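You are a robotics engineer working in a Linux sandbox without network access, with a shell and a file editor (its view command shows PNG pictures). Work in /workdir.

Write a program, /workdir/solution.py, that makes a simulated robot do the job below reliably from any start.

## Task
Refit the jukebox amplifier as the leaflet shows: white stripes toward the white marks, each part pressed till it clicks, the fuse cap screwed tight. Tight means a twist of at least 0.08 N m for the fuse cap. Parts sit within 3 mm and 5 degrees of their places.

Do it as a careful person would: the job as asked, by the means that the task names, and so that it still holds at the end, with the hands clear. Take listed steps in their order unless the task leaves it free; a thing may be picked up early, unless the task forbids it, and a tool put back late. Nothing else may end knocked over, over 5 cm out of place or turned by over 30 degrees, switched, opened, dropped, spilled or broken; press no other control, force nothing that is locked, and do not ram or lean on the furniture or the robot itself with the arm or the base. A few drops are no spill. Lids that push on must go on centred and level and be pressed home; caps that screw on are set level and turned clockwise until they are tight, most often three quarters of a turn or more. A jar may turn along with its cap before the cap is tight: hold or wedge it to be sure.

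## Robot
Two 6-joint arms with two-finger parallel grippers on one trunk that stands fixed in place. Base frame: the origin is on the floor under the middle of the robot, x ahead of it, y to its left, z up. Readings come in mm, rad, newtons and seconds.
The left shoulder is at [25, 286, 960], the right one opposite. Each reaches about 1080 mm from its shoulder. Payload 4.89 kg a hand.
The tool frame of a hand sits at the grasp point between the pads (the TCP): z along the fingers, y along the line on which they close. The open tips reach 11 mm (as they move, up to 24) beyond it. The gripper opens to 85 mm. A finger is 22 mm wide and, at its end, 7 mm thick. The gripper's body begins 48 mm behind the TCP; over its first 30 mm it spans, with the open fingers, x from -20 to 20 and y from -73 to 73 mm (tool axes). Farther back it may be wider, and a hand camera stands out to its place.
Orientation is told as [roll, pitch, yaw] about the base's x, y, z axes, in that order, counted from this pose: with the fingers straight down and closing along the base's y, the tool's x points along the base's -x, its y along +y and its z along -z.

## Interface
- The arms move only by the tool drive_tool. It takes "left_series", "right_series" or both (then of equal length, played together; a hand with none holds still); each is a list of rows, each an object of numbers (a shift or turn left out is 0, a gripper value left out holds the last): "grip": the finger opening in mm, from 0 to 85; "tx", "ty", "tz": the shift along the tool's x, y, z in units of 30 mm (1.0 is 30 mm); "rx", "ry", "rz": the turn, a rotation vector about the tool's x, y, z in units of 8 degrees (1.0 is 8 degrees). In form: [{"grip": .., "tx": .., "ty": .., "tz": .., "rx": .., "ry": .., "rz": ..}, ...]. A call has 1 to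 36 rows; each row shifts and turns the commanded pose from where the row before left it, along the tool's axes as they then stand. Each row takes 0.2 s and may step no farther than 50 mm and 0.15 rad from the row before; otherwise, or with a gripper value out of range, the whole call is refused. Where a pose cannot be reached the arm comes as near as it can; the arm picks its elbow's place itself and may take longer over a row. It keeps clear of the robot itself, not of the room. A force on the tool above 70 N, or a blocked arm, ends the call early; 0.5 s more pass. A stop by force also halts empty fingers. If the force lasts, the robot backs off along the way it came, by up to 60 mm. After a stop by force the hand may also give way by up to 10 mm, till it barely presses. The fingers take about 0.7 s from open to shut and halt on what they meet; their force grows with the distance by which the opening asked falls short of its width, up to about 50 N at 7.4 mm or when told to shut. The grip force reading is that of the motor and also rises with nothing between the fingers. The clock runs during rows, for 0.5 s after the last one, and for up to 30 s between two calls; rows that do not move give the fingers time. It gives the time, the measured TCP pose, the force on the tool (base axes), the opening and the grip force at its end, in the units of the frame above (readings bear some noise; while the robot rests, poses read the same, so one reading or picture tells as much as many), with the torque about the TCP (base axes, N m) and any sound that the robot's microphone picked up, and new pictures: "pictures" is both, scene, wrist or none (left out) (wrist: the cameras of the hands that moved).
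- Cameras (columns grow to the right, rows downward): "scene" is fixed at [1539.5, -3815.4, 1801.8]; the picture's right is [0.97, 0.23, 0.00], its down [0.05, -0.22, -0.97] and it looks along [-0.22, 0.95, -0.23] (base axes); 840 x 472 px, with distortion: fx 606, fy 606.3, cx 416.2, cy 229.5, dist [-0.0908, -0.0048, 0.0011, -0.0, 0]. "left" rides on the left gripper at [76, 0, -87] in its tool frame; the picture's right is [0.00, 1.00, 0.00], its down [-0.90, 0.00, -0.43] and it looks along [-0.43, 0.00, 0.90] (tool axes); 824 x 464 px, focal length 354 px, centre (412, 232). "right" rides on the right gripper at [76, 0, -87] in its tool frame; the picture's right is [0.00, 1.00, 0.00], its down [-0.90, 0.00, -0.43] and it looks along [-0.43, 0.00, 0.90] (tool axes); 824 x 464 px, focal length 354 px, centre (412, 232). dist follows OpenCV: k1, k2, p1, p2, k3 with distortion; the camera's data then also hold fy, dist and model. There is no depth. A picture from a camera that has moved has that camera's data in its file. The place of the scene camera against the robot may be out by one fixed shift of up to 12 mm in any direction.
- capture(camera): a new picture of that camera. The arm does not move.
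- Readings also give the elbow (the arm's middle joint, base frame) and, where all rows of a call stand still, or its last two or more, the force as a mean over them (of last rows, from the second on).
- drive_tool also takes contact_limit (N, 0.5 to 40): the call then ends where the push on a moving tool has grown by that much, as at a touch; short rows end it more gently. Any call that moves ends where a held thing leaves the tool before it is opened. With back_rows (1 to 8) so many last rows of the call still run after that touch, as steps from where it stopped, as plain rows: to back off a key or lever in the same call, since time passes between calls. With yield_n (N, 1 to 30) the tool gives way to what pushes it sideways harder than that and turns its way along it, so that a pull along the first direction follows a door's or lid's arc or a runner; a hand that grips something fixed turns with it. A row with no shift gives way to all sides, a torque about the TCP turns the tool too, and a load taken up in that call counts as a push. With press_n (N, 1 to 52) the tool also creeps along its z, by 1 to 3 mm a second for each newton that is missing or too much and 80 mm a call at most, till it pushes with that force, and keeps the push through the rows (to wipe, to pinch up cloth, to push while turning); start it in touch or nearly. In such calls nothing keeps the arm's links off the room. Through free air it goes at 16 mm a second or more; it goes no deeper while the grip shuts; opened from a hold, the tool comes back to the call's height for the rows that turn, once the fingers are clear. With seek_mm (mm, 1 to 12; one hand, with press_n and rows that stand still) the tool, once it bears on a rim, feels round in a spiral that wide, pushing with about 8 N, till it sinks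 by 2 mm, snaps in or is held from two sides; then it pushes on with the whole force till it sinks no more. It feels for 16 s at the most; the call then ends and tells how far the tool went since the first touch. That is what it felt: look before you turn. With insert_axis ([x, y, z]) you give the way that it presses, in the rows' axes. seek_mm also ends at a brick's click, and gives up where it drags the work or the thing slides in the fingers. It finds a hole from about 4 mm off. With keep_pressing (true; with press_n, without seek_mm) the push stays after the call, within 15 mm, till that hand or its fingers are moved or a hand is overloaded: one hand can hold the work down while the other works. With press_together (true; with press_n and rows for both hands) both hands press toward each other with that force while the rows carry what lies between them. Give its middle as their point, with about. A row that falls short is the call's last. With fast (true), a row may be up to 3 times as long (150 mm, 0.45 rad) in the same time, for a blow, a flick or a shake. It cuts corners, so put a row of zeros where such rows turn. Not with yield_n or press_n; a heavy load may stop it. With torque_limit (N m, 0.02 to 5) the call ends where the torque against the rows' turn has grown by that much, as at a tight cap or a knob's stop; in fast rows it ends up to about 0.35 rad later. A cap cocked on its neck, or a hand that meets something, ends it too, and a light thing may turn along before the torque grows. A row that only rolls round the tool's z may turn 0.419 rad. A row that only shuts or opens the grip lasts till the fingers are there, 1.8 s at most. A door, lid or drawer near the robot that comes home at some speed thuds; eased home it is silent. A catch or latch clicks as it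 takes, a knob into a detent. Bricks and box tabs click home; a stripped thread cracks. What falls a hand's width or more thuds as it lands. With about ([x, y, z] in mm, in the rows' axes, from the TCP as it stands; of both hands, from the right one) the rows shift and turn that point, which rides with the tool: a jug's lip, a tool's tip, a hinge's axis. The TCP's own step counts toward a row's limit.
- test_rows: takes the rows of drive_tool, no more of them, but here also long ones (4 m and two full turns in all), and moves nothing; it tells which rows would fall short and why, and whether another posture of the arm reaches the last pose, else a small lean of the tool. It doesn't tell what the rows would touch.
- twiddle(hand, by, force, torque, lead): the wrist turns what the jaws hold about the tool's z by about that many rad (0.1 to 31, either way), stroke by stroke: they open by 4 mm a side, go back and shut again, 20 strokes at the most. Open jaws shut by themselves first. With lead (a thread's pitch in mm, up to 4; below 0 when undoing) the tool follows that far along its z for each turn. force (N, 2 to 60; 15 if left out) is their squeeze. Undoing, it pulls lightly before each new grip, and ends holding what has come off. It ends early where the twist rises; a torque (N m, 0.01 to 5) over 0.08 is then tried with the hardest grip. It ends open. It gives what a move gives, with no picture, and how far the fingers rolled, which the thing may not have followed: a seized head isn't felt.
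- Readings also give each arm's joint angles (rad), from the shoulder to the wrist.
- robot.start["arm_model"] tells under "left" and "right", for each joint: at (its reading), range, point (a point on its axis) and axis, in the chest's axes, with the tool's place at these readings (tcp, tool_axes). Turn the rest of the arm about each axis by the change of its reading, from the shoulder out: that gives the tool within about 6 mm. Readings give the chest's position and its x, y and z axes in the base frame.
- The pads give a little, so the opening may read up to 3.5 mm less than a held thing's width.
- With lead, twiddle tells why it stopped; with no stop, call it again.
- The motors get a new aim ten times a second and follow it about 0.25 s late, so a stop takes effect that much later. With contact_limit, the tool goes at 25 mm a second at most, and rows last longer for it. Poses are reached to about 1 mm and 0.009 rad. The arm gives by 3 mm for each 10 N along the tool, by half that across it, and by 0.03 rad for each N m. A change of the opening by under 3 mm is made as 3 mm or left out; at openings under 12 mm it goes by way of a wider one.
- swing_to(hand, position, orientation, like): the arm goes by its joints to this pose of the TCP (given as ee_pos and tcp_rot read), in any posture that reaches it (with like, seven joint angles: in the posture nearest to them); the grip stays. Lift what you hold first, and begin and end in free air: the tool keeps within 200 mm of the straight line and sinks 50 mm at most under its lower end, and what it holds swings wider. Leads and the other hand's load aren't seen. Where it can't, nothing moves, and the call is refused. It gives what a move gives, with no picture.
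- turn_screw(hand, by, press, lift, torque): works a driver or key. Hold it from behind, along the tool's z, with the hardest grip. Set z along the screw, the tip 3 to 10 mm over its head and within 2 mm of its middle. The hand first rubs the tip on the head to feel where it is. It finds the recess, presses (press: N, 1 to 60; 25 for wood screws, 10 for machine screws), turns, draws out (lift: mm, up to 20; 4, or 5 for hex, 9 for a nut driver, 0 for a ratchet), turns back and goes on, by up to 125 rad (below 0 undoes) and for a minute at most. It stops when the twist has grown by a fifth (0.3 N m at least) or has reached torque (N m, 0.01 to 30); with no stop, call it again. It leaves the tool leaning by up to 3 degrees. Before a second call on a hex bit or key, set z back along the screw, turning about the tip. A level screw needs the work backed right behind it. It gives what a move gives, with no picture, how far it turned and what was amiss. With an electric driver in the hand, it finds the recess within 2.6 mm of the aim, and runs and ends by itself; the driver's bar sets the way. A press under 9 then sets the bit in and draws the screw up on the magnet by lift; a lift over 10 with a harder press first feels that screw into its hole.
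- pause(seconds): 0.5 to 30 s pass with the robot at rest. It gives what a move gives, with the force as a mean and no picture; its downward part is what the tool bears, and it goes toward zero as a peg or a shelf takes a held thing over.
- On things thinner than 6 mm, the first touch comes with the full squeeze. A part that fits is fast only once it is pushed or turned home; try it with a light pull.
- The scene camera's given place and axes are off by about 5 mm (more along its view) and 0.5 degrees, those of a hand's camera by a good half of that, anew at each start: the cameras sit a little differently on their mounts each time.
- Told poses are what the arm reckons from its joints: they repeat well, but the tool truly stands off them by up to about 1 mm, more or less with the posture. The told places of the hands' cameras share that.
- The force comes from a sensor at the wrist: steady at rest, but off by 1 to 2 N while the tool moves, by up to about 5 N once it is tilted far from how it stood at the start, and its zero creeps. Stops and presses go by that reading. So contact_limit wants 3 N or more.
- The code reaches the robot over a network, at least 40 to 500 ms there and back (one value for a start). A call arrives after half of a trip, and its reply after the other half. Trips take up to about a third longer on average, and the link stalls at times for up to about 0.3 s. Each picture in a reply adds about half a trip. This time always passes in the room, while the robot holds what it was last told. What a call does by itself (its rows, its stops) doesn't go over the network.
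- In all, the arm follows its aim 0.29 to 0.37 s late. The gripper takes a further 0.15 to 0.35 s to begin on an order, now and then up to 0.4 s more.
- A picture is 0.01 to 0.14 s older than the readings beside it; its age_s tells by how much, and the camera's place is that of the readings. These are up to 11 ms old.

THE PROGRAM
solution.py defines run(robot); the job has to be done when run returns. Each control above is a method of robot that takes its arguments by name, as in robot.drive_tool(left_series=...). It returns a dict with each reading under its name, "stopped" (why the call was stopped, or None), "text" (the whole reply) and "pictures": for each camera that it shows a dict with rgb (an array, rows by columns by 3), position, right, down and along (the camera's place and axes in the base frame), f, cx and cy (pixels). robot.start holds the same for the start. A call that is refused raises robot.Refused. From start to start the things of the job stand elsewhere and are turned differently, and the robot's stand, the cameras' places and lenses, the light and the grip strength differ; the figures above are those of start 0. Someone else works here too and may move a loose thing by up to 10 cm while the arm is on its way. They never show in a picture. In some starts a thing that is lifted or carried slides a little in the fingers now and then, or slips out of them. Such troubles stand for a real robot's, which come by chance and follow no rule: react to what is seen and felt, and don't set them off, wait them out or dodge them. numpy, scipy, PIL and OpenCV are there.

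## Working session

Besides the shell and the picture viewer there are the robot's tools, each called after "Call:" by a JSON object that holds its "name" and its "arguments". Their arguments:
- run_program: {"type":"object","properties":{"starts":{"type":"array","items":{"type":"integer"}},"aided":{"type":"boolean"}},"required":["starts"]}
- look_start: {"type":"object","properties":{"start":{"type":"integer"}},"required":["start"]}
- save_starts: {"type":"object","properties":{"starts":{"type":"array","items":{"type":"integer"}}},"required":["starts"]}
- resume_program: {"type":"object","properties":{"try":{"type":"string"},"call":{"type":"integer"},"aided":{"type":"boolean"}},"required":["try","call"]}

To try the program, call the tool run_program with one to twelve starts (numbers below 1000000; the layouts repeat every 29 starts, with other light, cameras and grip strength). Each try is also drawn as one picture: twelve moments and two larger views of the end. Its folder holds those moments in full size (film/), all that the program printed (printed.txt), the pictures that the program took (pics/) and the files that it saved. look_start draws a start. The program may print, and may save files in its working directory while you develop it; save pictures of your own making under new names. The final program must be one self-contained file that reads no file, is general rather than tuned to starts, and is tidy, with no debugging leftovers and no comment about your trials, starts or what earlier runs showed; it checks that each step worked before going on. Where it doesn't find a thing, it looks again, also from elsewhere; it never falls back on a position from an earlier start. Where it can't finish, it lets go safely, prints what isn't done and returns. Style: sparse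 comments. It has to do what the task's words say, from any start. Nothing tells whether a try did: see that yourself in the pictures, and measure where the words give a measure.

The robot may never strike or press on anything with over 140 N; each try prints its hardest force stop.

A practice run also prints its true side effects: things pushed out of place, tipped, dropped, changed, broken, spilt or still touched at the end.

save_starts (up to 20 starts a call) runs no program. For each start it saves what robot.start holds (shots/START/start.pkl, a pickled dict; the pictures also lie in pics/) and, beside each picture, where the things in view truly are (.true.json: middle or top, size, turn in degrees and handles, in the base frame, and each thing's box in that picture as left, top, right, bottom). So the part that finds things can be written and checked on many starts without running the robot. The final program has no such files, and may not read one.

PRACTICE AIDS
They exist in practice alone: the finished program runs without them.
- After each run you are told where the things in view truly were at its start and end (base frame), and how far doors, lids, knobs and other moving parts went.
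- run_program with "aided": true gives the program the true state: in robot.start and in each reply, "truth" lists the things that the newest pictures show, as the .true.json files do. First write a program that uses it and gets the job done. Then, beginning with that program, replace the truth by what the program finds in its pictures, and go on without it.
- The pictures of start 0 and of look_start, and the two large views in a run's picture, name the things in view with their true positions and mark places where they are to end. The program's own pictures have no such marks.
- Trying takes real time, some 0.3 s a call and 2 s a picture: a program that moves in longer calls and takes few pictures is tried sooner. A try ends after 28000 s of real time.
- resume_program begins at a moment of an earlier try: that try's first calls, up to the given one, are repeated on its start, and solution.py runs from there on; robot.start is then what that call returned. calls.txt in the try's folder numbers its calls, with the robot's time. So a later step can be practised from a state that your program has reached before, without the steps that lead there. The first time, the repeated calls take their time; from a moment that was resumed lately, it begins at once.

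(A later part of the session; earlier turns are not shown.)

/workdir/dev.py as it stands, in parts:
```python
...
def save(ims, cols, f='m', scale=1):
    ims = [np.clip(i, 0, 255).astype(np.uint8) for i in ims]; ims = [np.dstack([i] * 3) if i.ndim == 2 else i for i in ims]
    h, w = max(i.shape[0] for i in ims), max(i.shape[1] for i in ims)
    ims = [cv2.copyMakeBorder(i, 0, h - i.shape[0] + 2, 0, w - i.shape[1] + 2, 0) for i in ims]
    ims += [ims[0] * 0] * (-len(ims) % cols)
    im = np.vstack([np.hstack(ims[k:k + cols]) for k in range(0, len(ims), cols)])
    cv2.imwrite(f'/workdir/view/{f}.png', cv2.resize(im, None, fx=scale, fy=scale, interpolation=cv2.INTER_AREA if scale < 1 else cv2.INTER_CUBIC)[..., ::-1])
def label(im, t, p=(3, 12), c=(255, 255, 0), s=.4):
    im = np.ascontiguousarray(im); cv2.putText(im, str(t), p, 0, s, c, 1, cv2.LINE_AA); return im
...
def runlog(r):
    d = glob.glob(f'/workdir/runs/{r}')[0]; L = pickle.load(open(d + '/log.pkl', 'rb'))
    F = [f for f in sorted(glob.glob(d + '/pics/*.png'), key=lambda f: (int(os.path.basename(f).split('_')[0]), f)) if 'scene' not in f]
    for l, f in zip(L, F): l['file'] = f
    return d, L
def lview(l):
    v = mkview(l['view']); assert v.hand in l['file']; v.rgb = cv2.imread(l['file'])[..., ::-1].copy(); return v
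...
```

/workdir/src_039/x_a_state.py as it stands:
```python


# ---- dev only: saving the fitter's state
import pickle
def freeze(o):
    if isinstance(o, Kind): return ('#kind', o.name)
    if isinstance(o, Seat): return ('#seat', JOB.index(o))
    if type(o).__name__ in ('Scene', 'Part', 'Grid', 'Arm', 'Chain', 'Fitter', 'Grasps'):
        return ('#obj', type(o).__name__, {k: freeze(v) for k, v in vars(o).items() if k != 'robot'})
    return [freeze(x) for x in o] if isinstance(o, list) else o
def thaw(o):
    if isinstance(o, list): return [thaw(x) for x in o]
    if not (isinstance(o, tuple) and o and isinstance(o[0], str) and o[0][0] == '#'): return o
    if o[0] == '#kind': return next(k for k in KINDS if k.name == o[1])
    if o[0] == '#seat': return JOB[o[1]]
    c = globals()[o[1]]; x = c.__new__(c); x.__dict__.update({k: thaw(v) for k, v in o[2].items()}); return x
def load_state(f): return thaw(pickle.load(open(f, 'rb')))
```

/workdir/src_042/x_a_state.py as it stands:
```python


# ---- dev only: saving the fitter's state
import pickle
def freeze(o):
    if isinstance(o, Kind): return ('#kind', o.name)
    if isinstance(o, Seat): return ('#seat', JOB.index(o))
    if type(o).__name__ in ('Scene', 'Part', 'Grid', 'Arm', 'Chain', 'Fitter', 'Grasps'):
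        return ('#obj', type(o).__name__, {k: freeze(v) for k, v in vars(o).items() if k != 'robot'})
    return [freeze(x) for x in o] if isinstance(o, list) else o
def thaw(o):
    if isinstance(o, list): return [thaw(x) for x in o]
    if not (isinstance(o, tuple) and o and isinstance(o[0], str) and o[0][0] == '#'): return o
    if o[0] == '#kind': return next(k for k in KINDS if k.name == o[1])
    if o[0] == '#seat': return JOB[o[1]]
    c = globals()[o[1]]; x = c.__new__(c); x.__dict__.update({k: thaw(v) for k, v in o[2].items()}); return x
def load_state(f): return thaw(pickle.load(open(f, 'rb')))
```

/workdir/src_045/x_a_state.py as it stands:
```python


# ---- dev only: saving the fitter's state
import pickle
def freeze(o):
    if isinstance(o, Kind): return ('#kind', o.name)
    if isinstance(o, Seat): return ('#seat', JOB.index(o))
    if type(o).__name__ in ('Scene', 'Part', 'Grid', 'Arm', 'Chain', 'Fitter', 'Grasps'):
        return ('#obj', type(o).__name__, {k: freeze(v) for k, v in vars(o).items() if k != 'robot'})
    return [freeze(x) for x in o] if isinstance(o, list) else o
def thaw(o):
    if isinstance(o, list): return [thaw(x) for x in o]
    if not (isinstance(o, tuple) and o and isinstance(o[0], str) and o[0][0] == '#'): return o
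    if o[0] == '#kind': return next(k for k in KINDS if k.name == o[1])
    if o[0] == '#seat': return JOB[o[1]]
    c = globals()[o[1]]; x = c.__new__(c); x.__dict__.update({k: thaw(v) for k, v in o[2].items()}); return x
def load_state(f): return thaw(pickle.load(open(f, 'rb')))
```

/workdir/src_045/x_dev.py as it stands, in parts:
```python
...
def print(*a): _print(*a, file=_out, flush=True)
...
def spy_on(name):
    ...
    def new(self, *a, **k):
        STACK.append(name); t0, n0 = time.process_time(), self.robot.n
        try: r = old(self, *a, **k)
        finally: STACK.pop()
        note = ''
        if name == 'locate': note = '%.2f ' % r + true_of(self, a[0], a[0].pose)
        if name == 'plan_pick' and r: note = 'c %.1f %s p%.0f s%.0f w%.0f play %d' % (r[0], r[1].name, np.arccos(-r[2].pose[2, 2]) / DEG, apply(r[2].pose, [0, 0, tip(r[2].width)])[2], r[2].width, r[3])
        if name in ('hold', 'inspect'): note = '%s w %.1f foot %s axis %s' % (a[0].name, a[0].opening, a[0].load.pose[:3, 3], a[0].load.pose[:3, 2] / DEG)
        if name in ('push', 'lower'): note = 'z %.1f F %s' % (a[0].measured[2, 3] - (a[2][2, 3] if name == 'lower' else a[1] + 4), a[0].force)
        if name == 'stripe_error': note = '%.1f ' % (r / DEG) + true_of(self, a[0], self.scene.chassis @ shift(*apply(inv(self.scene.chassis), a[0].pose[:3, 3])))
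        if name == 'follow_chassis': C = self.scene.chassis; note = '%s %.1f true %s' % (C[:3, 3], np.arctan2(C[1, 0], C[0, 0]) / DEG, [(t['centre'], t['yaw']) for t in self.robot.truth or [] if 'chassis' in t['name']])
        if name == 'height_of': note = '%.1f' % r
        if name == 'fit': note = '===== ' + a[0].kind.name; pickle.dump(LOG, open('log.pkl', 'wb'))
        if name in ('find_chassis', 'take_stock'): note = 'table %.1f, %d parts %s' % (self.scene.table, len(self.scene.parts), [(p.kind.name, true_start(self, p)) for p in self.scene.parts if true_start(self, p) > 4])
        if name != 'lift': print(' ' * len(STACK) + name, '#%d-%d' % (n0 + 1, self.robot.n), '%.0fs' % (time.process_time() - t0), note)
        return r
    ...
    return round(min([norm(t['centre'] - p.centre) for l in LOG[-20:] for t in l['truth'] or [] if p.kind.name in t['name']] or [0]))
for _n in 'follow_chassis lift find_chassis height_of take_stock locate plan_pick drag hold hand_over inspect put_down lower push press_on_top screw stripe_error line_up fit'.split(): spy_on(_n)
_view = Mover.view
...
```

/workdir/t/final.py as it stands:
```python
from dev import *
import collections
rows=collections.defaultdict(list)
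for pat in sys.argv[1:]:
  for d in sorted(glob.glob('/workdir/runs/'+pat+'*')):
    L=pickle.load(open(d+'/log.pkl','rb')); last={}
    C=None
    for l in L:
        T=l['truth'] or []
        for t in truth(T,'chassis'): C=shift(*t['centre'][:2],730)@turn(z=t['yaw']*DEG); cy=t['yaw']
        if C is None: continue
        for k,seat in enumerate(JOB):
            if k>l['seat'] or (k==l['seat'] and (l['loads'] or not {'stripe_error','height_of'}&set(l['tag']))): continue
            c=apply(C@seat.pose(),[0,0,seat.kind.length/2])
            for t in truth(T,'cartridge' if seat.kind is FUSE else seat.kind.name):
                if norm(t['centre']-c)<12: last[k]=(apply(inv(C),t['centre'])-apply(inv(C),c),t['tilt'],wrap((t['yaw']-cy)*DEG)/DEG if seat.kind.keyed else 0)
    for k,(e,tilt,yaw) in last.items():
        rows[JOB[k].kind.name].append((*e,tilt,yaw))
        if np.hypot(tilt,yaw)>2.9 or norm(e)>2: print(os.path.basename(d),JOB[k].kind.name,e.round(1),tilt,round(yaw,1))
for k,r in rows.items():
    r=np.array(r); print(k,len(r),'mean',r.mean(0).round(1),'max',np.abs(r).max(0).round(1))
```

```bash
cd /workdir && grep -c "pilot bulb" runs/046*/printed.txt | grep -v ":0"; sed -n 1,22p runs/045_start30/trace.txt | cut -c1-150; sed -n 1,30p runs/045_start72/trace.txt | cut -c1-150;  sed -n 8,30p runs/038_start24/trace.txt | cut -c1-150; cat runs/0{33,34,38,39,42,45}_*/trace.txt | grep -E "^ hold" | grep -E "w (9|10)\." | awk '{print $6}' | sort | uniq -c | paste -s
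```

```text
runs/046_start201/printed.txt:1
runs/046_start205/printed.txt:3
runs/046_start206/printed.txt:1
find_chassis #1-45 29s table 730.0, 15 parts []
 locate #46-49 0s 0.75 err [-0.8  0.1 -0. ] tilt 91/90 yaw -31/-30.0
 plan_pick #50-49 0s c 1.9 right p90 s2 w10 play 16
    still 0.73 err [-0.8  0.1 -0. ] tilt 91/90 yaw -31/-30.0
pilot bulb: the fingers missed it
 follow_chassis #58-62 0s [748.  -21.6 730. ] -41.5 true [([748.0, -22.0, 787.0], -42.0)]
 take_stock #63-81 21s table 730.0, 15 parts [('valve shield', 6), ('valve shield', 8)]
 locate #82-85 0s 0.72 err [-0.6  0.6  0.2] tilt 91/90 yaw -30/-119.0
 plan_pick #86-85 0s c 6.4 right p90 s22 w10 play 16
    still 0.63 err [-0.6  0.6  0.2] tilt 91/90 yaw -30/-119.0
 hold #90-90 0s right w 10.4 foot [-20.9   0.   20.7] axis [57.3 -0.  -0. ]
 hand_over #92-91 0s 
    fit_held 0.00 moved [0. 0. 0.] err [ 0.2 -0.1 -0.2] tilt 107/106 yaw 110/81.0
  hold #99-99 0s left w 10.0 foot [ 0.4 -0.  17.9] axis [-49.6   0.   28.7]
 hand_over #92-101 1s 
    fit_held 0.00 moved [0. 0. 0.] err [-0.2  0.4 -0.5] tilt 49/49 yaw 39/124.0
  hold #109-109 0s right w 10.4 foot [-0.7 -0.  40.8] axis [ -0.    0.  -57.3]
 hand_over #102-111 1s 
    fit_held 0.67 moved [ 0.  -0.1 -1.1] err [-0.  -0.9  0.4] tilt 53/54 yaw -10/96.0
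 inspect #112-120 1s right w 10.4 foot [-0.4 -0.2 39.7] axis [ -1.4   0.3 -57.3]
    sockets [0.2 0.2] err [-0.2  0.3  0.5] tilt 0/1 yaw -22/60.0
   #125 r {'contact_limit': 3.5} z 828.0 F [0.4, 0.6, 1.4] w 10.4   stopped in row 8 (right hand): the force on the tool changed by as much as was ask
find_chassis #1-41 28s table 729.9, 15 parts []
 locate #42-45 0s 0.69 err [-0.  -0.3  0.5] tilt 89/90 yaw -47/140.0
 plan_pick #46-45 1s c 5.5 right p90 s2 w10 play 5
    still 0.69 err [-0.  -0.3  0.5] tilt 89/90 yaw -47/140.0
   #50 r {} z 759.7 F [0.7, -0.6, 1.6] w 0.0   stopped in row 1 (right hand): the held thing left the tool; the commanded pose is now the measured one
pilot bulb: the fingers missed it
 follow_chassis #54-60 0s [741.2  76.1 729.9] -44.8 true [([741.0, 76.0, 787.0], -45.0)]
 take_stock #61-76 21s table 729.9, 15 parts [('valve shield', 5)]
 locate #77-80 0s 0.56 err [ 0.1 -0.4 -0.2] tilt 92/90 yaw 134/45.0
 plan_pick #81-80 0s c 9.8 right p90 s13 w26 play 16
    still 0.62 err [ 0.1 -0.4 -0.2] tilt 92/90 yaw 134/45.0
pilot bulb: the fingers missed it
 follow_chassis #92-95 0s [741.2  76.1 729.9] -44.8 true [([741.0, 76.0, 787.0], -45.0)]
 take_stock #96-111 24s table 729.9, 15 parts [('capacitor', 9), ('output valve', 8), ('pilot bulb', 482)]
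pilot bulb: it is not where it was seen
 follow_chassis #123-126 0s [741.2  76.1 729.9] -44.8 true [([741.0, 76.0, 787.0], -45.0)]
 take_stock #127-145 29s table 729.9, 15 parts [('pilot bulb', 658)]
pilot bulb: it is not where it was seen
 follow_chassis #152-155 0s [741.2  76.1 729.9] -44.8 true [([741.0, 76.0, 787.0], -45.0)]
 take_stock #156-177 32s table 729.9, 15 parts [('valve shield', 5)]
 locate #178-181 0s 0.44 err [ 0.2 -0.2 -0.3] tilt 91/90 yaw 136/45.0
 plan_pick #182-181 0s 
   #185 l {'contact_limit': 3} z 766.0 F [-1.0, -0.1, 1.2] w 0.0   stopped in row 21 (left hand): the force on the tool changed by as much as was aske
 drag #182-189 0s 
 take_stock #190-212 22s table 729.9, 15 parts []
 locate #213-216 0s 0.57 err [ 0.4 -0.  -0.4] tilt 89/90 yaw -46/45.0
 plan_pick #217-216 0s c 8.1 right p90 s13 w26 play 16
    still 0.70 err [ 0.4 -0.  -0.4] tilt 89/90 yaw -46/45.0
 hold #221-221 0s right w 26.0 foot [-7.8 13.  20.3] axis [ -0.  -57.3   0. ]
 hand_over #223-222 0s 
    fit_held 0.75 moved [-1.2 -0.   2.4] err [0.4 1.1 2.7] tilt 85/70 yaw -112/104.0
pilot bulb: the fingers missed it
    fit_held 0.75 moved [ 1.9 -0.1 -4.3] err [-2.8 -1.1  7.1] tilt 90/77 yaw 25/174.0
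  hold #87-87 0s right w 10.1 foot [ 5.2 -0.  43.4] axis [-15.7   0.  -55.1]
 hand_over #80-89 1s 
    fit_held 0.54 moved [-6.1  0.   0.6] err [-0.9  0.1  1.2] tilt 41/28 yaw -100/83.0
 inspect #90-99 1s right w 9.7 foot [-2.9  0.1 44.4] axis [ -6.8  -0.3 -56.9]
 hand_over #100-99 0s 
    fit_held 0.00 moved [0. 0. 0.] err [-0.6  0.2  1.2] tilt 51/38 yaw -109/75.0
   #107 l {} z 841.0 F [-2.4, -2.2, -2.3] w 0.0 thud  stopped in row 1 (right hand): the held thing left the tool; the commanded pose is now the measu
pilot bulb: the part slipped out
 take_stock #113-132 25s table 729.1, 15 parts []
 locate #133-137 1s 0.60 err [-0.6 -0.2 -0.3] tilt 93/90 yaw -9/-96.0
 plan_pick #138-137 3s c 7.1 left p45 s6 w10 play 8
    still 0.80 err [-0.6 -0.2 -0.3] tilt 93/90 yaw -9/-96.0
 hold #142-142 0s left w 10.4 foot [-1.7  0.  31.6] axis [ 40.5  -0.  -40.5]
 hand_over #144-143 0s 
 hand_over #144-143 0s 
   #145 l {'contact_limit': 3} z 756.4 F [0.0, -1.9, -1.2] w 10.4   stopped in row 9 (left hand): the force on the tool changed by as much as was aske
 put_down #144-147 0s 
 locate #148-152 0s 0.63 err [-1.   1.  -0.1] tilt 92/90 yaw -97/-136.0
 plan_pick #153-152 1s c 2.0 left p90 s2 w10 play 16
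    still 0.53 err [-1.   1.  -0.1] tilt 92/90 yaw -97/-136.0
      1 10.0	      8 10.1	      2 10.2	      9 10.3	     31 10.4	      8 10.5	      2 10.6	      1 9.6	      3 9.7
```

```bash
cd /workdir && ls exp; cat exp/base.py | head -30; ls runs/045_start30/*.pkl | head -3; cat runs/046_start205/printed.txt runs/046_start201/printed.txt
```

```text
base.py
cap.py
cap2.py
front.py
map.py
seatleft.py
tips.py
twist.py
runs/045_start30/log.pkl
runs/045_start30/state_0045_fit.pkl
runs/045_start30/state_0133_fit.pkl
pilot bulb: the fingers missed it
pilot bulb: the fingers missed it
pilot bulb: it is not where it was seen
All parts are fitted.
pilot bulb: the hand does not hold what it should
capacitor: it does not go in
tall valve: it has slid in the fingers
All parts are fitted.
```

```bash
cd /workdir && cat exp/tips.py | head -30; cat exp/seatleft.py; cat > /tmp/v.py <<'EOF'
EOF
cat > t/v.py <<'EOF'
from dev import *
ims=[]
for r,ns in (('045_start30',(49,52,53,54,85,88,89)),('045_start72',(45,48,80,83,84))):
    d,L=runlog(r)
    for l in L:
        if l['tag'][-1:]==('fit',) and l['seat']==0 and not l['loads']:
            v=lview(l); ims.append(label(v.rgb[130:400,280:550].copy(),f"{r[-2:]} {l['n']}",(5,18),s=.6))
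            print(r,l['n'],[(t['centre'],t['yaw']) for t in l['truth'] if 'bulb' in t['name']])
save(ims,3,scale=1.5)
EOF
./py t/v.py
```

```text
def resumed(robot):
    f = attach(robot); arm = f.arms[0]; sc = f.scene
    room = sc.distance_from(~sc.bare); best = None
    rows, cols = np.nonzero(room > 55); pts = sc.grid.point(rows, cols)
    spot = pts[np.abs(norm((pts - arm.chain.base)[:, :2], axis=1) - 520).argmin()]; print(spot, sc.table)
    for opening in (0, 30):
      f.ready(arm, opening)
      for lean, pitch in ((0, 0), (15, 0), (-15, 0), (30, 0), (-30, 0), (45, 0), (0, 20), (0, -20), (0, -40), (20, -20)) if opening == 0 else ((0, 0), (20, 0)):
        for yaw in (0, 90, -90, 180):
            tool = turn(z=yaw * DEG) @ turn(x=lean * DEG) @ turn(y=pitch * DEG) @ DOWN
            tips = fingertips(tool, np.zeros(1) + opening)[0]
            tool = frame(spot - tips[tips[:, 2].argmin()]) @ tool
            try: f.go(arm, shift(z=12) @ tool); break
            except Failed: pass
        else: continue
        f.drive(arm, [{}] * 2); zero = arm.force
        f.straight(arm, shift(z=-8) @ tool, 1, contact_limit=3)
        out = [(round(lowest_tip(arm.measured, np.array([arm.opening]))[0] - 730, 1), round((arm.force - zero)[2], 1))]
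        for _ in range(2):
            f.straight(arm, shift(z=-2) @ arm.aim, 1); f.drive(arm, [{}] * 2)
            out.append((round(lowest_tip(arm.measured, np.array([arm.opening]))[0] - 730, 1), round((arm.force - zero)[2], 1)))
        print('TIP', opening, lean, pitch, yaw, [tuple(map(float, o)) for o in out], arm.opening)
        f.straight(arm, shift(z=40) @ tool)

_lu = Fitter.line_up; _once = []
def line_up(self, *a):
    if not _once:
        _once.append(1); self.park(a[0]); raise Failed('forced')
    return _lu(self, *a)
Fitter.line_up = line_up
045_start30 52 [([933.0, -449.0, 735.0], -30.0)]
045_start30 88 [([994.0, -436.0, 735.0], -119.0)]
045_start72 48 [([770.0, -228.0, 735.0], 140.0)]
045_start72 83 [([779.0, -221.0, 735.0], 45.0)]
045_start72 219 [([775.0, -221.0, 735.0], 45.0)]
045_start72 240 [([545.0, 191.0, 735.0], 29.0)]
```

View /workdir/view/m.png

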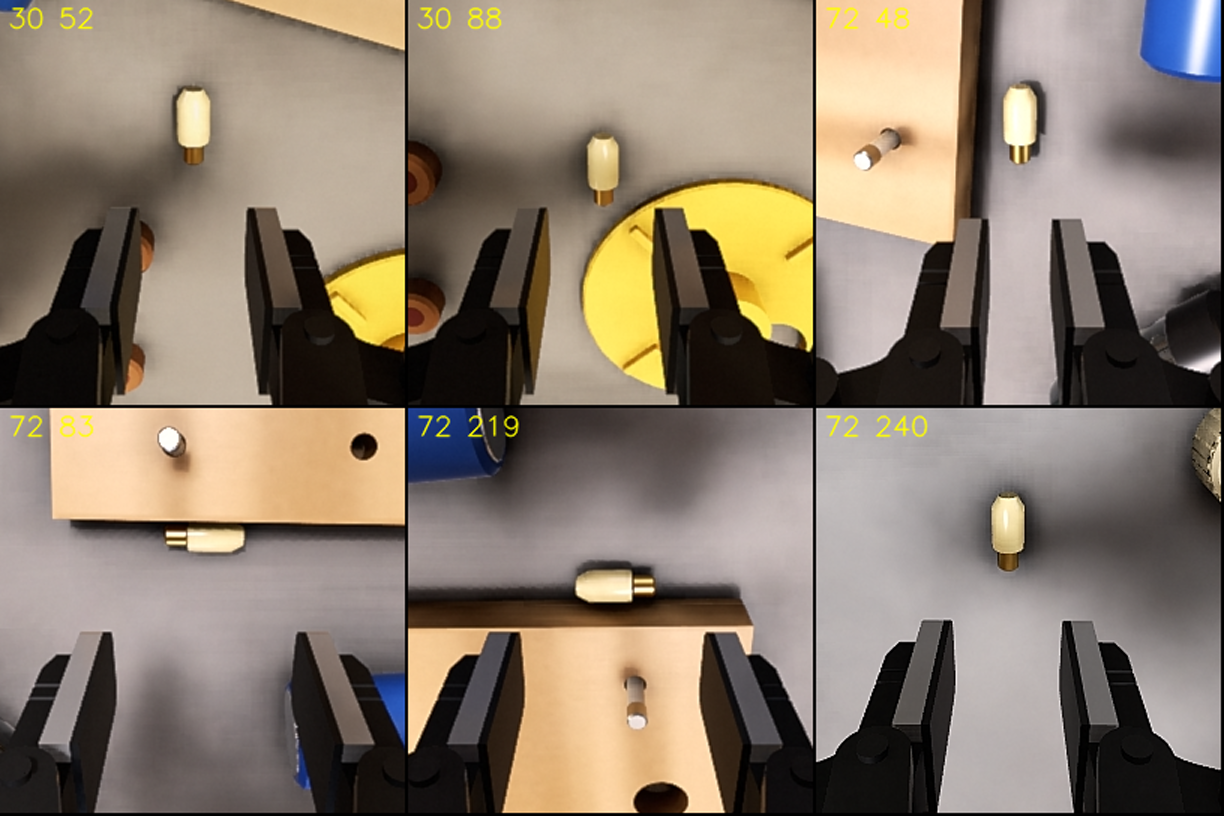

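```bash
cd /workdir && sed -i "s/'follow_chassis lift find_chassis/'follow_chassis plan_carry lift find_chassis/; s/        if name == 'height_of'/        if name == 'plan_carry': note = str(r[:3, 3] - a[0].aim[:3, 3])\n        if name == 'drag': note = 'tilt %.0f pull %s at %s' % (np.arccos(-a[1][2, 2]) \/ DEG, a[2][:, :2].round().tolist(), a[1][:3, 3])\n&/" src/x_dev.py && bash build.sh dev && awk 'length>120' src/[a-g]*.py | head; ./py t/s.py 5 | head -20
```

```text
2366 solution.py
5 pilot bulb  c1.9 [523.   2.] [11. 11.] [55. 23.] 0.7s
5 fuse  c0.6 [ 833. -226.] [0. 0.] [ 0. 90.] 0.3s
5 volume knob  c0.1 [664. 288.] [0. 0.] [  0. -30.] 0.4s
5 lamp cover  c0.6 [596. -13.] [11. 11.] [0. 0.] 0.8s
5 fuse cap  c0.1 [583.  81.] [0. 0.] [0. 0.] 0.3s
5 small valve  [r [40 16] t40 0s] c8.3 [1076. -220.] [-8.  0.] [-150.   -0.] 0.8s
5 small valve  c1.4 [1050. -150.] [-16.   0.] [-150.   -0.] 0.5s
5 small valve  c1.0 [ 781. -195.] [-6. 15.] [0. 0.] 0.6s
5 valve shield  c0.3 [ 653. -165.] [11. 11.] [83. 34.] 0.8s
5 valve shield  c0.2 [519. 178.] [ 11. -11.] [ 21. -21.] 0.6s
5 valve shield  c0.4 [401. 142.] [ 11. -11.] [ 23. -55.] 0.6s
5 capacitor  c2.1 [ 975. -385.] [-6. 15.] [0. 0.] 0.6s
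5 output valve  c0.4 [696. -47.] [0. 0.] [0. 0.] 0.8s
5 output valve  c0.4 [ 588. -111.] [11. 11.] [11. 28.] 0.8s
5 tall valve  c1.5 [ 828. -318.] [-11.  11.] [-69. 166.] 0.5s
```

Call:
{"name": "run_program", "arguments": {"starts": [208,206,34,303,304,308,309,312,313,314], "aided": true}}

```text
start 208: the program ran to its end; ended at 2153 s after 877 calls; force stops 0; side effects: none; picture: runs/047_start208/film.png
truly, at the start (base frame, mm): amplifier chassis middle [789.0, 77.0, 787.0], turned 140.0 degrees; cartridge fuse middle [832.0, -226.0, 750.0], turned -42.0 degrees; small valve middle [781.0, -195.0, 740.0], turned 16.0 degrees; valve shield middle [653.0, -166.0, 744.0], turned 27.0 degrees; valve shield middle [519.0, 178.0, 744.0], turned -153.0 degrees; valve shield middle [401.0, 142.0, 744.0], turned -132.0 degrees; capacitor middle [974.0, -385.0, 747.0], turned -19.0 degrees; tall valve middle [828.0, -319.0, 750.0], turned 44.0 degrees; output valve middle [697.0, -47.0, 746.0], turned -174.0 degrees; output valve middle [586.0, -112.0, 746.0], turned 105.0 degrees; fuse cap middle [583.0, 81.0, 742.0], turned 171.0 degrees; pilot bulb middle [524.0, 2.0, 735.0], turned -31.0 degrees; lamp cover middle [596.0, -13.0, 741.0], turned -64.0 degrees; volume knob middle [664.0, 289.0, 740.0], turned 91.0 degrees
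truly, at the end (base frame, mm): amplifier chassis middle [789.0, 77.0, 787.0], turned 140.0 degrees; small valve middle [838.0, 120.0, 811.0], turned -159.0 degrees; valve shield middle [922.0, 49.0, 815.0], turned -45.0 degrees; small valve middle [880.0, 84.0, 811.0], turned -91.0 degrees; valve shield middle [880.0, 84.0, 815.0], turned -140.0 degrees; small valve middle [922.0, 49.0, 811.0], turned 59.0 degrees; valve shield middle [838.0, 120.0, 815.0], turned -125.0 degrees; capacitor middle [745.0, 25.0, 825.0], turned 140.0 degrees; tall valve middle [870.0, 10.0, 839.0], turned 140.0 degrees; output valve middle [763.0, 100.0, 830.0], turned 140.0 degrees; output valve middle [816.0, 55.0, 830.0], turned 140.0 degrees; fuse cap middle [708.0, 154.0, 809.0], turned -86.0 degrees; lamp cover middle [792.0, 161.0, 804.0], turned -64.0 degrees; volume knob middle [743.0, 200.0, 798.0], turned -155.0 degrees
fitted 15

start 206: the program ran to its end; ended at 2022 s after 918 calls; force stops 0; side effects: none; picture: runs/047_start206/film.png
truly, at the start (base frame, mm): amplifier chassis middle [742.0, 171.0, 787.0], turned -41.0 degrees; cartridge fuse middle [793.0, -124.0, 750.0], turned -45.0 degrees; small valve middle [997.0, -15.0, 740.0], turned 64.0 degrees; valve shield middle [380.0, 185.0, 744.0], turned -99.0 degrees; small valve middle [764.0, -57.0, 740.0], turned 115.0 degrees; valve shield middle [521.0, 309.0, 744.0], turned -134.0 degrees; small valve middle [707.0, -7.0, 740.0], turned -131.0 degrees; valve shield middle [524.0, 57.0, 744.0], turned -44.0 degrees; capacitor middle [1015.0, -108.0, 747.0], turned 20.0 degrees; tall valve middle [923.0, -282.0, 753.0], turned -177.0 degrees; output valve middle [934.0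, 39.0, 746.0], turned 59.0 degrees; output valve middle [660.0, -33.0, 746.0], turned -20.0 degrees; fuse cap middle [465.0, 70.0, 742.0], turned 156.0 degrees; pilot bulb middle [576.0, 119.0, 735.0], turned -67.0 degrees; lamp cover middle [649.0, 411.0, 741.0], turned 163.0 degrees; volume knob middle [476.0, 225.0, 740.0], turned 141.0 degrees
truly, at the end (base frame, mm): amplifier chassis middle [742.0, 171.0, 787.0], turned -41.0 degrees; small valve middle [610.0, 202.0, 811.0], turned -32.0 degrees; valve shield middle [651.0, 166.0, 815.0], turned 164.0 degrees; valve shield middle [610.0, 202.0, 815.0], turned 125.0 degrees; small valve middle [651.0, 166.0, 811.0], turned -136.0 degrees; valve shield middle [693.0, 130.0, 815.0], turned -32.0 degrees; capacitor middle [787.0, 222.0, 825.0], turned -41.0 degrees; tall valve middle [664.0, 241.0, 839.0], turned -42.0 degrees; output valve middle [716.0, 194.0, 830.0], turned -41.0 degrees; output valve middle [769.0, 148.0, 830.0], turned -41.0 degrees; fuse cap middle [823.0, 93.0, 809.0], turned -120.0 degrees; lamp cover middle [738.0, 87.0, 804.0], turned -92.0 degrees; volume knob middle [787.0, 47.0, 798.0], turned -167.0 degrees
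fitted 15

start 34: the program ran to its end; ended at 2513 s after 959 calls; force stops 0; side effects: none; picture: runs/047_start34/film.png
truly, at the start (base frame, mm): amplifier chassis middle [789.0, 77.0, 787.0], turned 140.0 degrees; cartridge fuse middle [832.0, -226.0, 750.0], turned -42.0 degrees; small valve middle [781.0, -195.0, 740.0], turned 16.0 degrees; valve shield middle [653.0, -166.0, 744.0], turned 27.0 degrees; small valve middle [1085.0, -180.0, 740.0], turned 87.0 degrees; valve shield middle [519.0, 178.0, 744.0], turned -153.0 degrees; small valve middle [1049.0, -150.0, 740.0], turned -113.0 degrees; valve shield middle [401.0, 142.0, 744.0], turned -132.0 degrees; capacitor middle [974.0, -385.0, 747.0], turned -19.0 degrees; tall valve middle [828.0, -319.0, 750.0], turned 44.0 degrees; output valve middle [697.0, -47.0, 746.0], turned -174.0 degrees; output valve middle [586.0, -112.0, 746.0], turned 105.0 degrees; fuse cap middle [583.0, 81.0, 742.0], turned 171.0 degrees; pilot bulb middle [524.0, 2.0, 735.0], turned -31.0 degrees; lamp cover middle [596.0, -13.0, 741.0], turned -64.0 degrees; volume knob middle [664.0, 289.0, 740.0], turned 91.0 degrees
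truly, at the end (base frame, mm): amplifier chassis middle [789.0, 77.0, 787.0], turned 140.0 degrees; small valve middle [838.0, 120.0, 811.0], turned -170.0 degrees; valve shield middle [880.0, 84.0, 815.0], turned 155.0 degrees; small valve middle [880.0, 84.0, 811.0], turned 13.0 degrees; valve shield middle [922.0, 49.0, 815.0], turned -50.0 degrees; small valve middle [922.0, 49.0, 811.0], turned -124.0 degrees; valve shield middle [838.0, 120.0, 815.0], turned -152.0 degrees; capacitor middle [746.0, 25.0, 825.0], turned 140.0 degrees; tall valve middle [870.0, 10.0, 839.0], turned 139.0 degrees; output valve middle [763.0, 100.0, 830.0], turned 140.0 degrees; output valve middle [816.0, 55.0, 830.0], turned 140.0 degrees; fuse cap middle [708.0, 154.0, 809.0], turned -85.0 degrees; lamp cover middle [792.0, 161.0, 804.0], turned 163.0 degrees; volume knob middle [743.0, 200.0, 798.0], turned 136.0 degrees
fitted 15

start 303: the program ran to its end; ended at 2210 s after 820 calls; force stops 0; side effects: none; picture: runs/047_start303/film.png
truly, at the start (base frame, mm): amplifier chassis middle [722.0, 200.0, 787.0], turned -47.0 degrees; cartridge fuse middle [793.0, -124.0, 750.0], turned -45.0 degrees; small valve middle [659.0, 38.0, 740.0], turned 8.0 degrees; valve shield middle [616.0, 63.0, 744.0], turned 175.0 degrees; small valve middle [883.0, -315.0, 740.0], turned 174.0 degrees; valve shield middle [486.0, 298.0, 744.0], turned -16.0 degrees; small valve middle [929.0, 44.0, 740.0], turned 115.0 degrees; valve shield middle [372.0, 193.0, 744.0], turned -115.0 degrees; capacitor middle [806.0, 1.0, 747.0], turned 139.0 degrees; tall valve middle [651.0, -77.0, 750.0], turned -169.0 degrees; output valve middle [924.0, -267.0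, 746.0], turned 88.0 degrees; output valve middle [1016.0, -61.0, 746.0], turned 43.0 degrees; fuse cap middle [537.0, 186.0, 742.0], turned 16.0 degrees; pilot bulb middle [864.0, -285.0, 735.0], turned 162.0 degrees; lamp cover middle [526.0, 106.0, 741.0], turned 26.0 degrees; volume knob middle [470.0, 188.0, 740.0], turned -130.0 degrees
truly, at the end (base frame, mm): amplifier chassis middle [722.0, 200.0, 787.0], turned -47.0 degrees; small valve middle [631.0, 205.0, 811.0], turned -102.0 degrees; valve shield middle [668.0, 165.0, 815.0], turned -77.0 degrees; small valve middle [668.0, 165.0, 811.0], turned -89.0 degrees; valve shield middle [631.0, 205.0, 815.0], turned 101.0 degrees; small valve middle [594.0, 245.0, 811.0], turned -118.0 degrees; valve shield middle [594.0, 245.0, 815.0], turned 88.0 degrees; capacitor middle [772.0, 247.0, 825.0], turned -47.0 degrees; tall valve middle [651.0, 278.0, 839.0], turned -47.0 degrees; output valve middle [746.0, 175.0, 830.0], turned -48.0 degrees; output valve middle [698.0, 226.0, 830.0], turned -47.0 degrees; fuse cap middle [793.0, 114.0, 809.0], turned 172.0 degrees; lamp cover middle [709.0, 118.0, 804.0], turned 10.0 degrees; volume knob middle [753.0, 73.0, 798.0], turned -46.0 degrees
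fitted 15

start 304: the program ran to its end; ended at 2178 s after 875 calls; force stops 0; side effects: none; picture: runs/047_start304/film.png
truly, at the start (base frame, mm): amplifier chassis middle [741.0, 76.0, 787.0], turned -45.0 degrees; cartridge fuse middle [793.0, -194.0, 750.0], turned -45.0 degrees; small valve middle [1033.0, -170.0, 740.0], turned -10.0 degrees; valve shield middle [621.0, -123.0, 744.0], turned -112.0 degrees; small valve middle [964.0, -110.0, 740.0], turned -33.0 degrees; valve shield middle [613.0, 323.0, 744.0], turned 153.0 degrees; small valve middle [943.0, -324.0, 740.0], turned 71.0 degrees; valve shield middle [529.0, 36.0, 744.0], turned 36.0 degrees; capacitor middle [786.0, -312.0, 747.0], turned -130.0 degrees; tall valve middle [918.0, -147.0, 791.0], turned -75.0 degrees; output valve middle [672.0, -214.0, 746.0], turned -176.0 degrees; output valve middle [930.0, -23.0, 746.0], turned -80.0 degrees; fuse cap middle [593.0, -17.0, 742.0], turned 124.0 degrees; pilot bulb middle [770.0, -228.0, 735.0], turned 140.0 degrees; volume knob middle [495.0, 132.0, 740.0], turned 80.0 degrees; amplifier leaflet middle [939.0, 215.0, 863.0], turned -45.0 degrees
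truly, at the end (base frame, mm): amplifier chassis middle [741.0, 76.0, 787.0], turned -45.0 degrees; valve shield middle [689.0, 38.0, 815.0], turned 101.0 degrees; valve shield middle [650.0, 76.0, 815.0], turned -74.0 degrees; valve shield middle [611.0, 115.0, 815.0], turned 75.0 degrees; capacitor middle [789.0, 125.0, 825.0], turned -44.0 degrees; tall valve middle [667.0, 150.0, 839.0], turned -45.0 degrees; output valve middle [716.0, 101.0, 830.0], turned -43.0 degrees; output valve middle [766.0, 52.0, 830.0], turned -45.0 degrees; lamp cover middle [732.0, -7.0, 804.0], turned 30.0 degrees; volume knob middle [778.0, -50.0, 798.0], turned 52.0 degrees
fitted 15

start 308: the program ran to its end; ended at 2001 s after 863 calls; force stops 0; side effects: none; picture: runs/047_start308/film.png
truly, at the start (base frame, mm): amplifier chassis middle [767.0, 149.0, 787.0], turned -44.0 degrees; cartridge fuse middle [793.0, -124.0, 750.0], turned -45.0 degrees; small valve middle [711.0, -7.0, 740.0], turned 111.0 degrees; valve shield middle [566.0, 118.0, 744.0], turned -77.0 degrees; small valve middle [979.0, -57.0, 740.0], turned -165.0 degrees; valve shield middle [473.0, 328.0, 744.0], turned 162.0 degrees; small valve middle [1037.0, -78.0, 740.0], turned -151.0 degrees; valve shield middle [443.0, 102.0, 744.0], turned -56.0 degrees; capacitor middle [643.0, -51.0, 747.0], turned -152.0 degrees; tall valve middle [811.0, -267.0, 750.0], turned 98.0 degrees; output valve middle [678.0, -126.0, 746.0], turned -48.0 degrees; output valve middle [522.0, 51.0, 746.0], turned 172.0 degrees; fuse cap middle [588.0, 310.0, 742.0], turned -11.0 degrees; pilot bulb middle [642.0, 25.0, 735.0], turned 125.0 degrees; lamp cover middle [573.0, 238.0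, 741.0], turned -48.0 degrees; volume knob middle [559.0, -23.0, 740.0], turned -7.0 degrees
truly, at the end (base frame, mm): amplifier chassis middle [767.0, 149.0, 787.0], turned -44.0 degrees; small valve middle [636.0, 186.0, 811.0], turned 90.0 degrees; valve shield middle [715.0, 110.0, 815.0], turned 178.0 degrees; valve shield middle [636.0, 186.0, 815.0], turned -53.0 degrees; small valve middle [676.0, 148.0, 811.0], turned -119.0 degrees; valve shield middle [676.0, 148.0, 815.0], turned -17.0 degrees; capacitor middle [813.0, 196.0, 826.0], turned -44.0 degrees; tall valve middle [692.0, 222.0, 839.0], turned -43.0 degrees; output valve middle [742.0, 173.0, 830.0], turned -44.0 degrees; output valve middle [792.0, 124.0, 830.0], turned -45.0 degrees; fuse cap middle [843.0, 66.0, 809.0], turned 67.0 degrees; lamp cover middle [758.0, 65.0, 804.0], turned -79.0 degrees; volume knob middle [805.0, 23.0, 798.0], turned 170.0 degrees
fitted 15

start 309: the program ran to its end; ended at 2497 s after 999 calls; force stops 0; side effects: none; picture: runs/047_start309/film.png
truly, at the start (base frame, mm): amplifier chassis middle [808.0, -23.0, 787.0], turned -48.0 degrees; cartridge fuse middle [828.0, -301.0, 750.0], turned -45.0 degrees; small valve middle [812.0, -336.0, 740.0], turned -146.0 degrees; valve shield middle [705.0, 170.0, 744.0], turned 14.0 degrees; small valve middle [705.0, -146.0, 740.0], turned -76.0 degrees; valve shield middle [564.0, -64.0, 744.0], turned 56.0 degrees; small valve middle [910.0, -465.0, 740.0], turned 116.0 degrees; valve shield middle [555.0, 26.0, 744.0], turned -129.0 degrees; capacitor middle [1045.0, -148.0, 747.0], turned 132.0 degrees; tall valve middle [1016.0, -200.0, 750.0], turned 80.0 degrees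; output valve middle [737.0, -306.0, 746.0], turned 56.0 degrees; output valve middle [624.0, -221.0, 746.0], turned 80.0 degrees; fuse cap middle [656.0, -101.0, 742.0], turned 24.0 degrees; pilot bulb middle [996.0, -137.0, 735.0], turned -121.0 degrees; lamp cover middle [462.0, -52.0, 741.0], turned 128.0 degrees; volume knob middle [549.0, 129.0, 740.0], turned -98.0 degrees
truly, at the end (base frame, mm): amplifier chassis middle [808.0, -23.0, 787.0], turned -48.0 degrees; valve shield middle [717.0, -18.0, 815.0], turned -113.0 degrees; small valve middle [680.0, 23.0, 811.0], turned 167.0 degrees; valve shield middle [753.0, -59.0, 815.0], turned 119.0 degrees; small valve middle [717.0, -18.0, 811.0], turned 171.0 degrees; valve shield middle [680.0, 23.0, 815.0], turned 96.0 degrees; capacitor middle [858.0, 22.0, 825.0], turned -48.0 degrees; tall valve middle [738.0, 55.0, 839.0], turned -48.0 degrees; output valve middle [784.0, 3.0, 830.0], turned -48.0 degrees; output valve middle [831.0, -50.0, 830.0], turned -48.0 degrees; fuse cap middle [878.0, -111.0, 809.0], turned -95.0 degrees; lamp cover middle [793.0, -106.0, 804.0], turned -95.0 degrees; volume knob middle [837.0, -152.0, 798.0], turned -58.0 degrees
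fitted 15

start 312: the program ran to its end; ended at 2334 s after 927 calls; force stops 0; side effects: none; picture: runs/047_start312/film.png
truly, at the start (base frame, mm): amplifier chassis middle [750.0, 162.0, 787.0], turned -47.0 degrees; cartridge fuse middle [790.0, -118.0, 750.0], turned -44.0 degrees; small valve middle [674.0, -159.0, 740.0], turned 173.0 degrees; valve shield middle [685.0, -100.0, 744.0], turned -175.0 degrees; small valve middle [901.0, 41.0, 740.0], turned -46.0 degrees; valve shield middle [527.0, 68.0, 744.0], turned -98.0 degrees; small valve middle [718.0, -50.0, 740.0], turned -50.0 degrees; valve shield middle [668.0, 364.0, 744.0], turned 143.0 degrees; capacitor middle [1001.0, 1.0, 747.0], turned 153.0 degrees; tall valve middle [659.0, 0.0, 750.0], turned 63.0 degrees; output valve middle [939.0, -262.0, 746.0], turned 145.0 degrees; output valve middle [785.0, -231.0, 746.0], turned -154.0 degrees; fuse cap middle [540.0, 300.0, 742.0], turned 43.0 degrees; lamp cover middle [482.0, 170.0, 741.0], turned -32.0 degrees; volume knob middle [450.0, 109.0, 740.0], turned -172.0 degrees; amplifier leaflet middle [925.0, 324.0, 863.0], turned -45.0 degrees
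truly, at the end (base frame, mm): amplifier chassis middle [750.0, 162.0, 787.0], turned -47.0 degrees; small valve middle [621.0, 206.0, 811.0], turned -21.0 degrees; valve shield middle [659.0, 165.0, 815.0], turned 44.0 degrees; small valve middle [697.0, 125.0, 811.0], turned -24.0 degrees; valve shield middle [697.0, 125.0, 815.0], turned -103.0 degrees; small valve middle [659.0, 165.0, 811.0], turned 16.0 degrees; valve shield middle [621.0, 206.0, 815.0], turned 14.0 degrees; capacitor middle [800.0, 208.0, 825.0], turned -48.0 degrees; tall valve middle [678.0, 238.0, 839.0], turned -47.0 degrees; output valve middle [774.0, 136.0, 830.0], turned -47.0 degrees; output valve middle [726.0, 187.0, 830.0], turned -46.0 degrees; fuse cap middle [822.0, 76.0, 809.0], turned 141.0 degrees; lamp cover middle [738.0, 79.0, 804.0], turned 22.0 degrees; volume knob middle [782.0, 34.0, 798.0], turned -131.0 degrees
fitted 15

start 313: the program ran to its end; ended at 2465 s after 962 calls; force stops 0; side effects: none; picture: runs/047_start313/film.png
truly, at the start (base frame, mm): amplifier chassis middle [762.0, 157.0, 787.0], turned -49.0 degrees; cartridge fuse middle [793.0, -124.0, 750.0], turned -45.0 degrees; small valve middle [810.0, -196.0, 740.0], turned 148.0 degrees; valve shield middle [537.0, 268.0, 744.0], turned -98.0 degrees; small valve middle [699.0, -101.0, 740.0], turned -159.0 degrees; valve shield middle [431.0, 319.0, 744.0], turned -67.0 degrees; small valve middle [730.0, -127.0, 740.0], turned -48.0 degrees; valve shield middle [498.0, 94.0, 744.0], turned -109.0 degrees; capacitor middle [834.0, -292.0, 747.0], turned -45.0 degrees; tall valve middle [906.0, -283.0, 750.0], turned 112.0 degrees; output valve middle [631.0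, 82.0, 746.0], turned -128.0 degrees; output valve middle [721.0, -46.0, 746.0], turned -86.0 degrees; fuse cap middle [611.0, 10.0, 742.0], turned 98.0 degrees; pilot bulb middle [759.0, -95.0, 735.0], turned 33.0 degrees; lamp cover middle [552.0, 131.0, 741.0], turned -59.0 degrees; volume knob middle [444.0, 162.0, 740.0], turned 171.0 degrees
truly, at the end (base frame, mm): amplifier chassis middle [762.0, 157.0, 787.0], turned -49.0 degrees; small valve middle [636.0, 206.0, 811.0], turned -147.0 degrees; valve shield middle [636.0, 206.0, 815.0], turned 160.0 degrees; small valve middle [672.0, 165.0, 811.0], turned 3.0 degrees; valve shield middle [707.0, 123.0, 815.0], turned 136.0 degrees; small valve middle [707.0, 123.0, 811.0], turned 97.0 degrees; valve shield middle [672.0, 165.0, 815.0], turned -13.0 degrees; capacitor middle [814.0, 202.0, 825.0], turned -49.0 degrees; tall valve middle [694.0, 237.0, 839.0], turned -49.0 degrees; output valve middle [785.0, 131.0, 830.0], turned -49.0 degrees; output valve middle [740.0, 184.0, 830.0], turned -48.0 degrees; fuse cap middle [831.0, 68.0, 809.0], turned 175.0 degrees; lamp cover middle [746.0, 75.0, 804.0], turned -158.0 degrees; volume knob middle [789.0, 28.0, 798.0], turned -130.0 degrees
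fitted 15

start 314: the program ran to its end; ended at 2194 s after 927 calls; force stops 0; side effects: none; picture: runs/047_start314/film.png
truly, at the start (base frame, mm): amplifier chassis middle [747.0, 159.0, 787.0], turned 136.0 degrees; cartridge fuse middle [828.0, -159.0, 750.0], turned -45.0 degrees; small valve middle [800.0, -67.0, 740.0], turned 39.0 degrees; valve shield middle [657.0, 377.0, 744.0], turned 36.0 degrees; small valve middle [1014.0, -114.0, 740.0], turned 24.0 degrees; valve shield middle [568.0, -12.0, 744.0], turned 89.0 degrees; small valve middle [942.0, 12.0, 740.0], turned 3.0 degrees; valve shield middle [617.0, 79.0, 744.0], turned -86.0 degrees; capacitor middle [949.0, -332.0, 747.0], turned -104.0 degrees; tall valve middle [746.0, -192.0, 750.0], turned 54.0 degrees; output valve middle [712.0, -57.0, 746.0], turned -80.0 degrees; output valve middle [634.0, -90.0, 746.0], turned -88.0 degrees; fuse cap middle [589.0, 282.0, 742.0], turned -113.0 degrees; pilot bulb middle [543.0, 84.0, 735.0], turned -118.0 degrees; lamp cover middle [601.0, 426.0, 741.0], turned 86.0 degrees; volume knob middle [526.0, 236.0, 740.0], turned -54.0 degrees
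truly, at the end (base frame, mm): amplifier chassis middle [747.0, 159.0, 787.0], turned 136.0 degrees; small valve middle [877.0, 121.0, 811.0], turned 146.0 degrees; valve shield middle [838.0, 160.0, 815.0], turned 29.0 degrees; small valve middle [798.0, 198.0, 811.0], turned 145.0 degrees; valve shield middle [877.0, 121.0, 815.0], turned -127.0 degrees; small valve middle [838.0, 160.0, 811.0], turned 60.0 degrees; valve shield middle [798.0, 198.0, 815.0], turned -123.0 degrees; capacitor middle [700.0, 109.0, 825.0], turned 136.0 degrees; tall valve middle [822.0, 86.0, 839.0], turned 136.0 degrees; output valve middle [772.0, 134.0, 830.0], turned 136.0 degrees; output valve middle [721.0, 183.0, 830.0], turned 137.0 degrees; fuse cap middle [670.0, 240.0, 809.0], turned -22.0 degrees
fitted 15
```

```bash
cd /workdir && cp -r src src_047 && for d in runs/047_*; do echo "== $d $(tail -1 $d/trace.txt)"; grep -E "^[a-z][a-z ]*: |drag|GO FAILED|ASTRAY|left the tool|thud|pop" $d/trace.txt | cut -c1-170; done; ./py t/final.py 047 2>&1 | tail -25
```

```text
== runs/047_start206 cpu 214 clock 2021.7
volume knob: the fingers missed it
== runs/047_start208 cpu 226 clock 2153.2
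valve shield: it is not where it was seen
valve shield: it is not where it was seen
== runs/047_start303 cpu 181 clock 2209.3
   #754 l {} z 865.4 F [0.8, -0.1, 0.8] w 29.7 pop  None
== runs/047_start304 cpu 257 clock 2177.7
 drag #307-316 3s tilt 30 pull [[-34.0, 22.0], [9.0, 13.0]] at [ 949.6 -101.3  771.8]
== runs/047_start308 cpu 205 clock 2000.7
== runs/047_start309 cpu 299 clock 2496.9
pilot bulb: the fingers missed it
pilot bulb: it is not where it was seen
pilot bulb: it is not where it was seen
 drag #474-480 0s tilt 0 pull [[34.0, -50.0], [-13.0, -9.0]] at [ 812.5 -336.3  774.3]
small valve: it has slid in the fingers
== runs/047_start312 cpu 273 clock 2333.6
small valve: the fingers missed it
small valve: something is in the way
small valve: none is in sight
== runs/047_start313 cpu 302 clock 2464.9
 drag #46-53 0s tilt 15 pull [[-0.0, -0.0], [-9.0, 13.0]] at [755.2 -91.4 766.8]
small valve: something is in the way
small valve: none is in sight
   #942 l {} z 870.6 F [0.8, -1.4, 1.6] w 41.5 pop  None
== runs/047_start314 cpu 242 clock 2193.8
 drag #383-389 0s tilt 30 pull [[-24.0, 55.0], [0.0, 0.0]] at [1012.4 -117.3  775.9]
tall valve: it has slid in the fingers
== runs/047_start34 cpu 223 clock 2512.7
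 drag #327-333 0s tilt 40 pull [[-1.0, -20.0], [-16.0, 1.0]] at [1077.9 -179.9  776.8]
   #849 l {} z 867.8 F [0.8, 0.0, -1.1] w 29.7 pop  None
047_start308 capacitor [ 0.4 -2.2  0.8] 4 0.0
pilot bulb 10 mean [-0.2  0.1  0.   0.   0. ] max [0.9 0.9 0.  0.  0. ]
fuse 10 mean [ 0.1 -0.1  0.   0.   0. ] max [0.9 1.1 0.  0.  0. ]
volume knob 10 mean [-0.1 -0.   0.   0.   0. ] max [1.  1.2 0.  0.  0. ]
lamp cover 10 mean [-0.2  0.1  0.5  0.   0. ] max [0.9 0.9 0.5 0.  0. ]
fuse cap 10 mean [-0.  -0.2  0.5  0.   0. ] max [0.7 1.2 0.5 0.  0. ]
small valve 30 mean [ 0.   0.2 -0.1  0.   0. ] max [1.2 1.3 0.1 0.  0. ]
valve shield 30 mean [0.  0.2 0.  0.  0. ] max [1.2 1.3 0.  0.  0. ]
capacitor 10 mean [-0.1 -0.1 -0.1  0.7  0. ] max [0.9 2.2 0.8 4.  1. ]
output valve 20 mean [ 0.  -0.  -0.2  0.   0.1] max [0.5 1.1 0.2 0.  2. ]
tall valve 10 mean [ 0.1  0.3 -0.2  0.  -0.1] max [0.5 1.7 0.2 0.  1. ]
```

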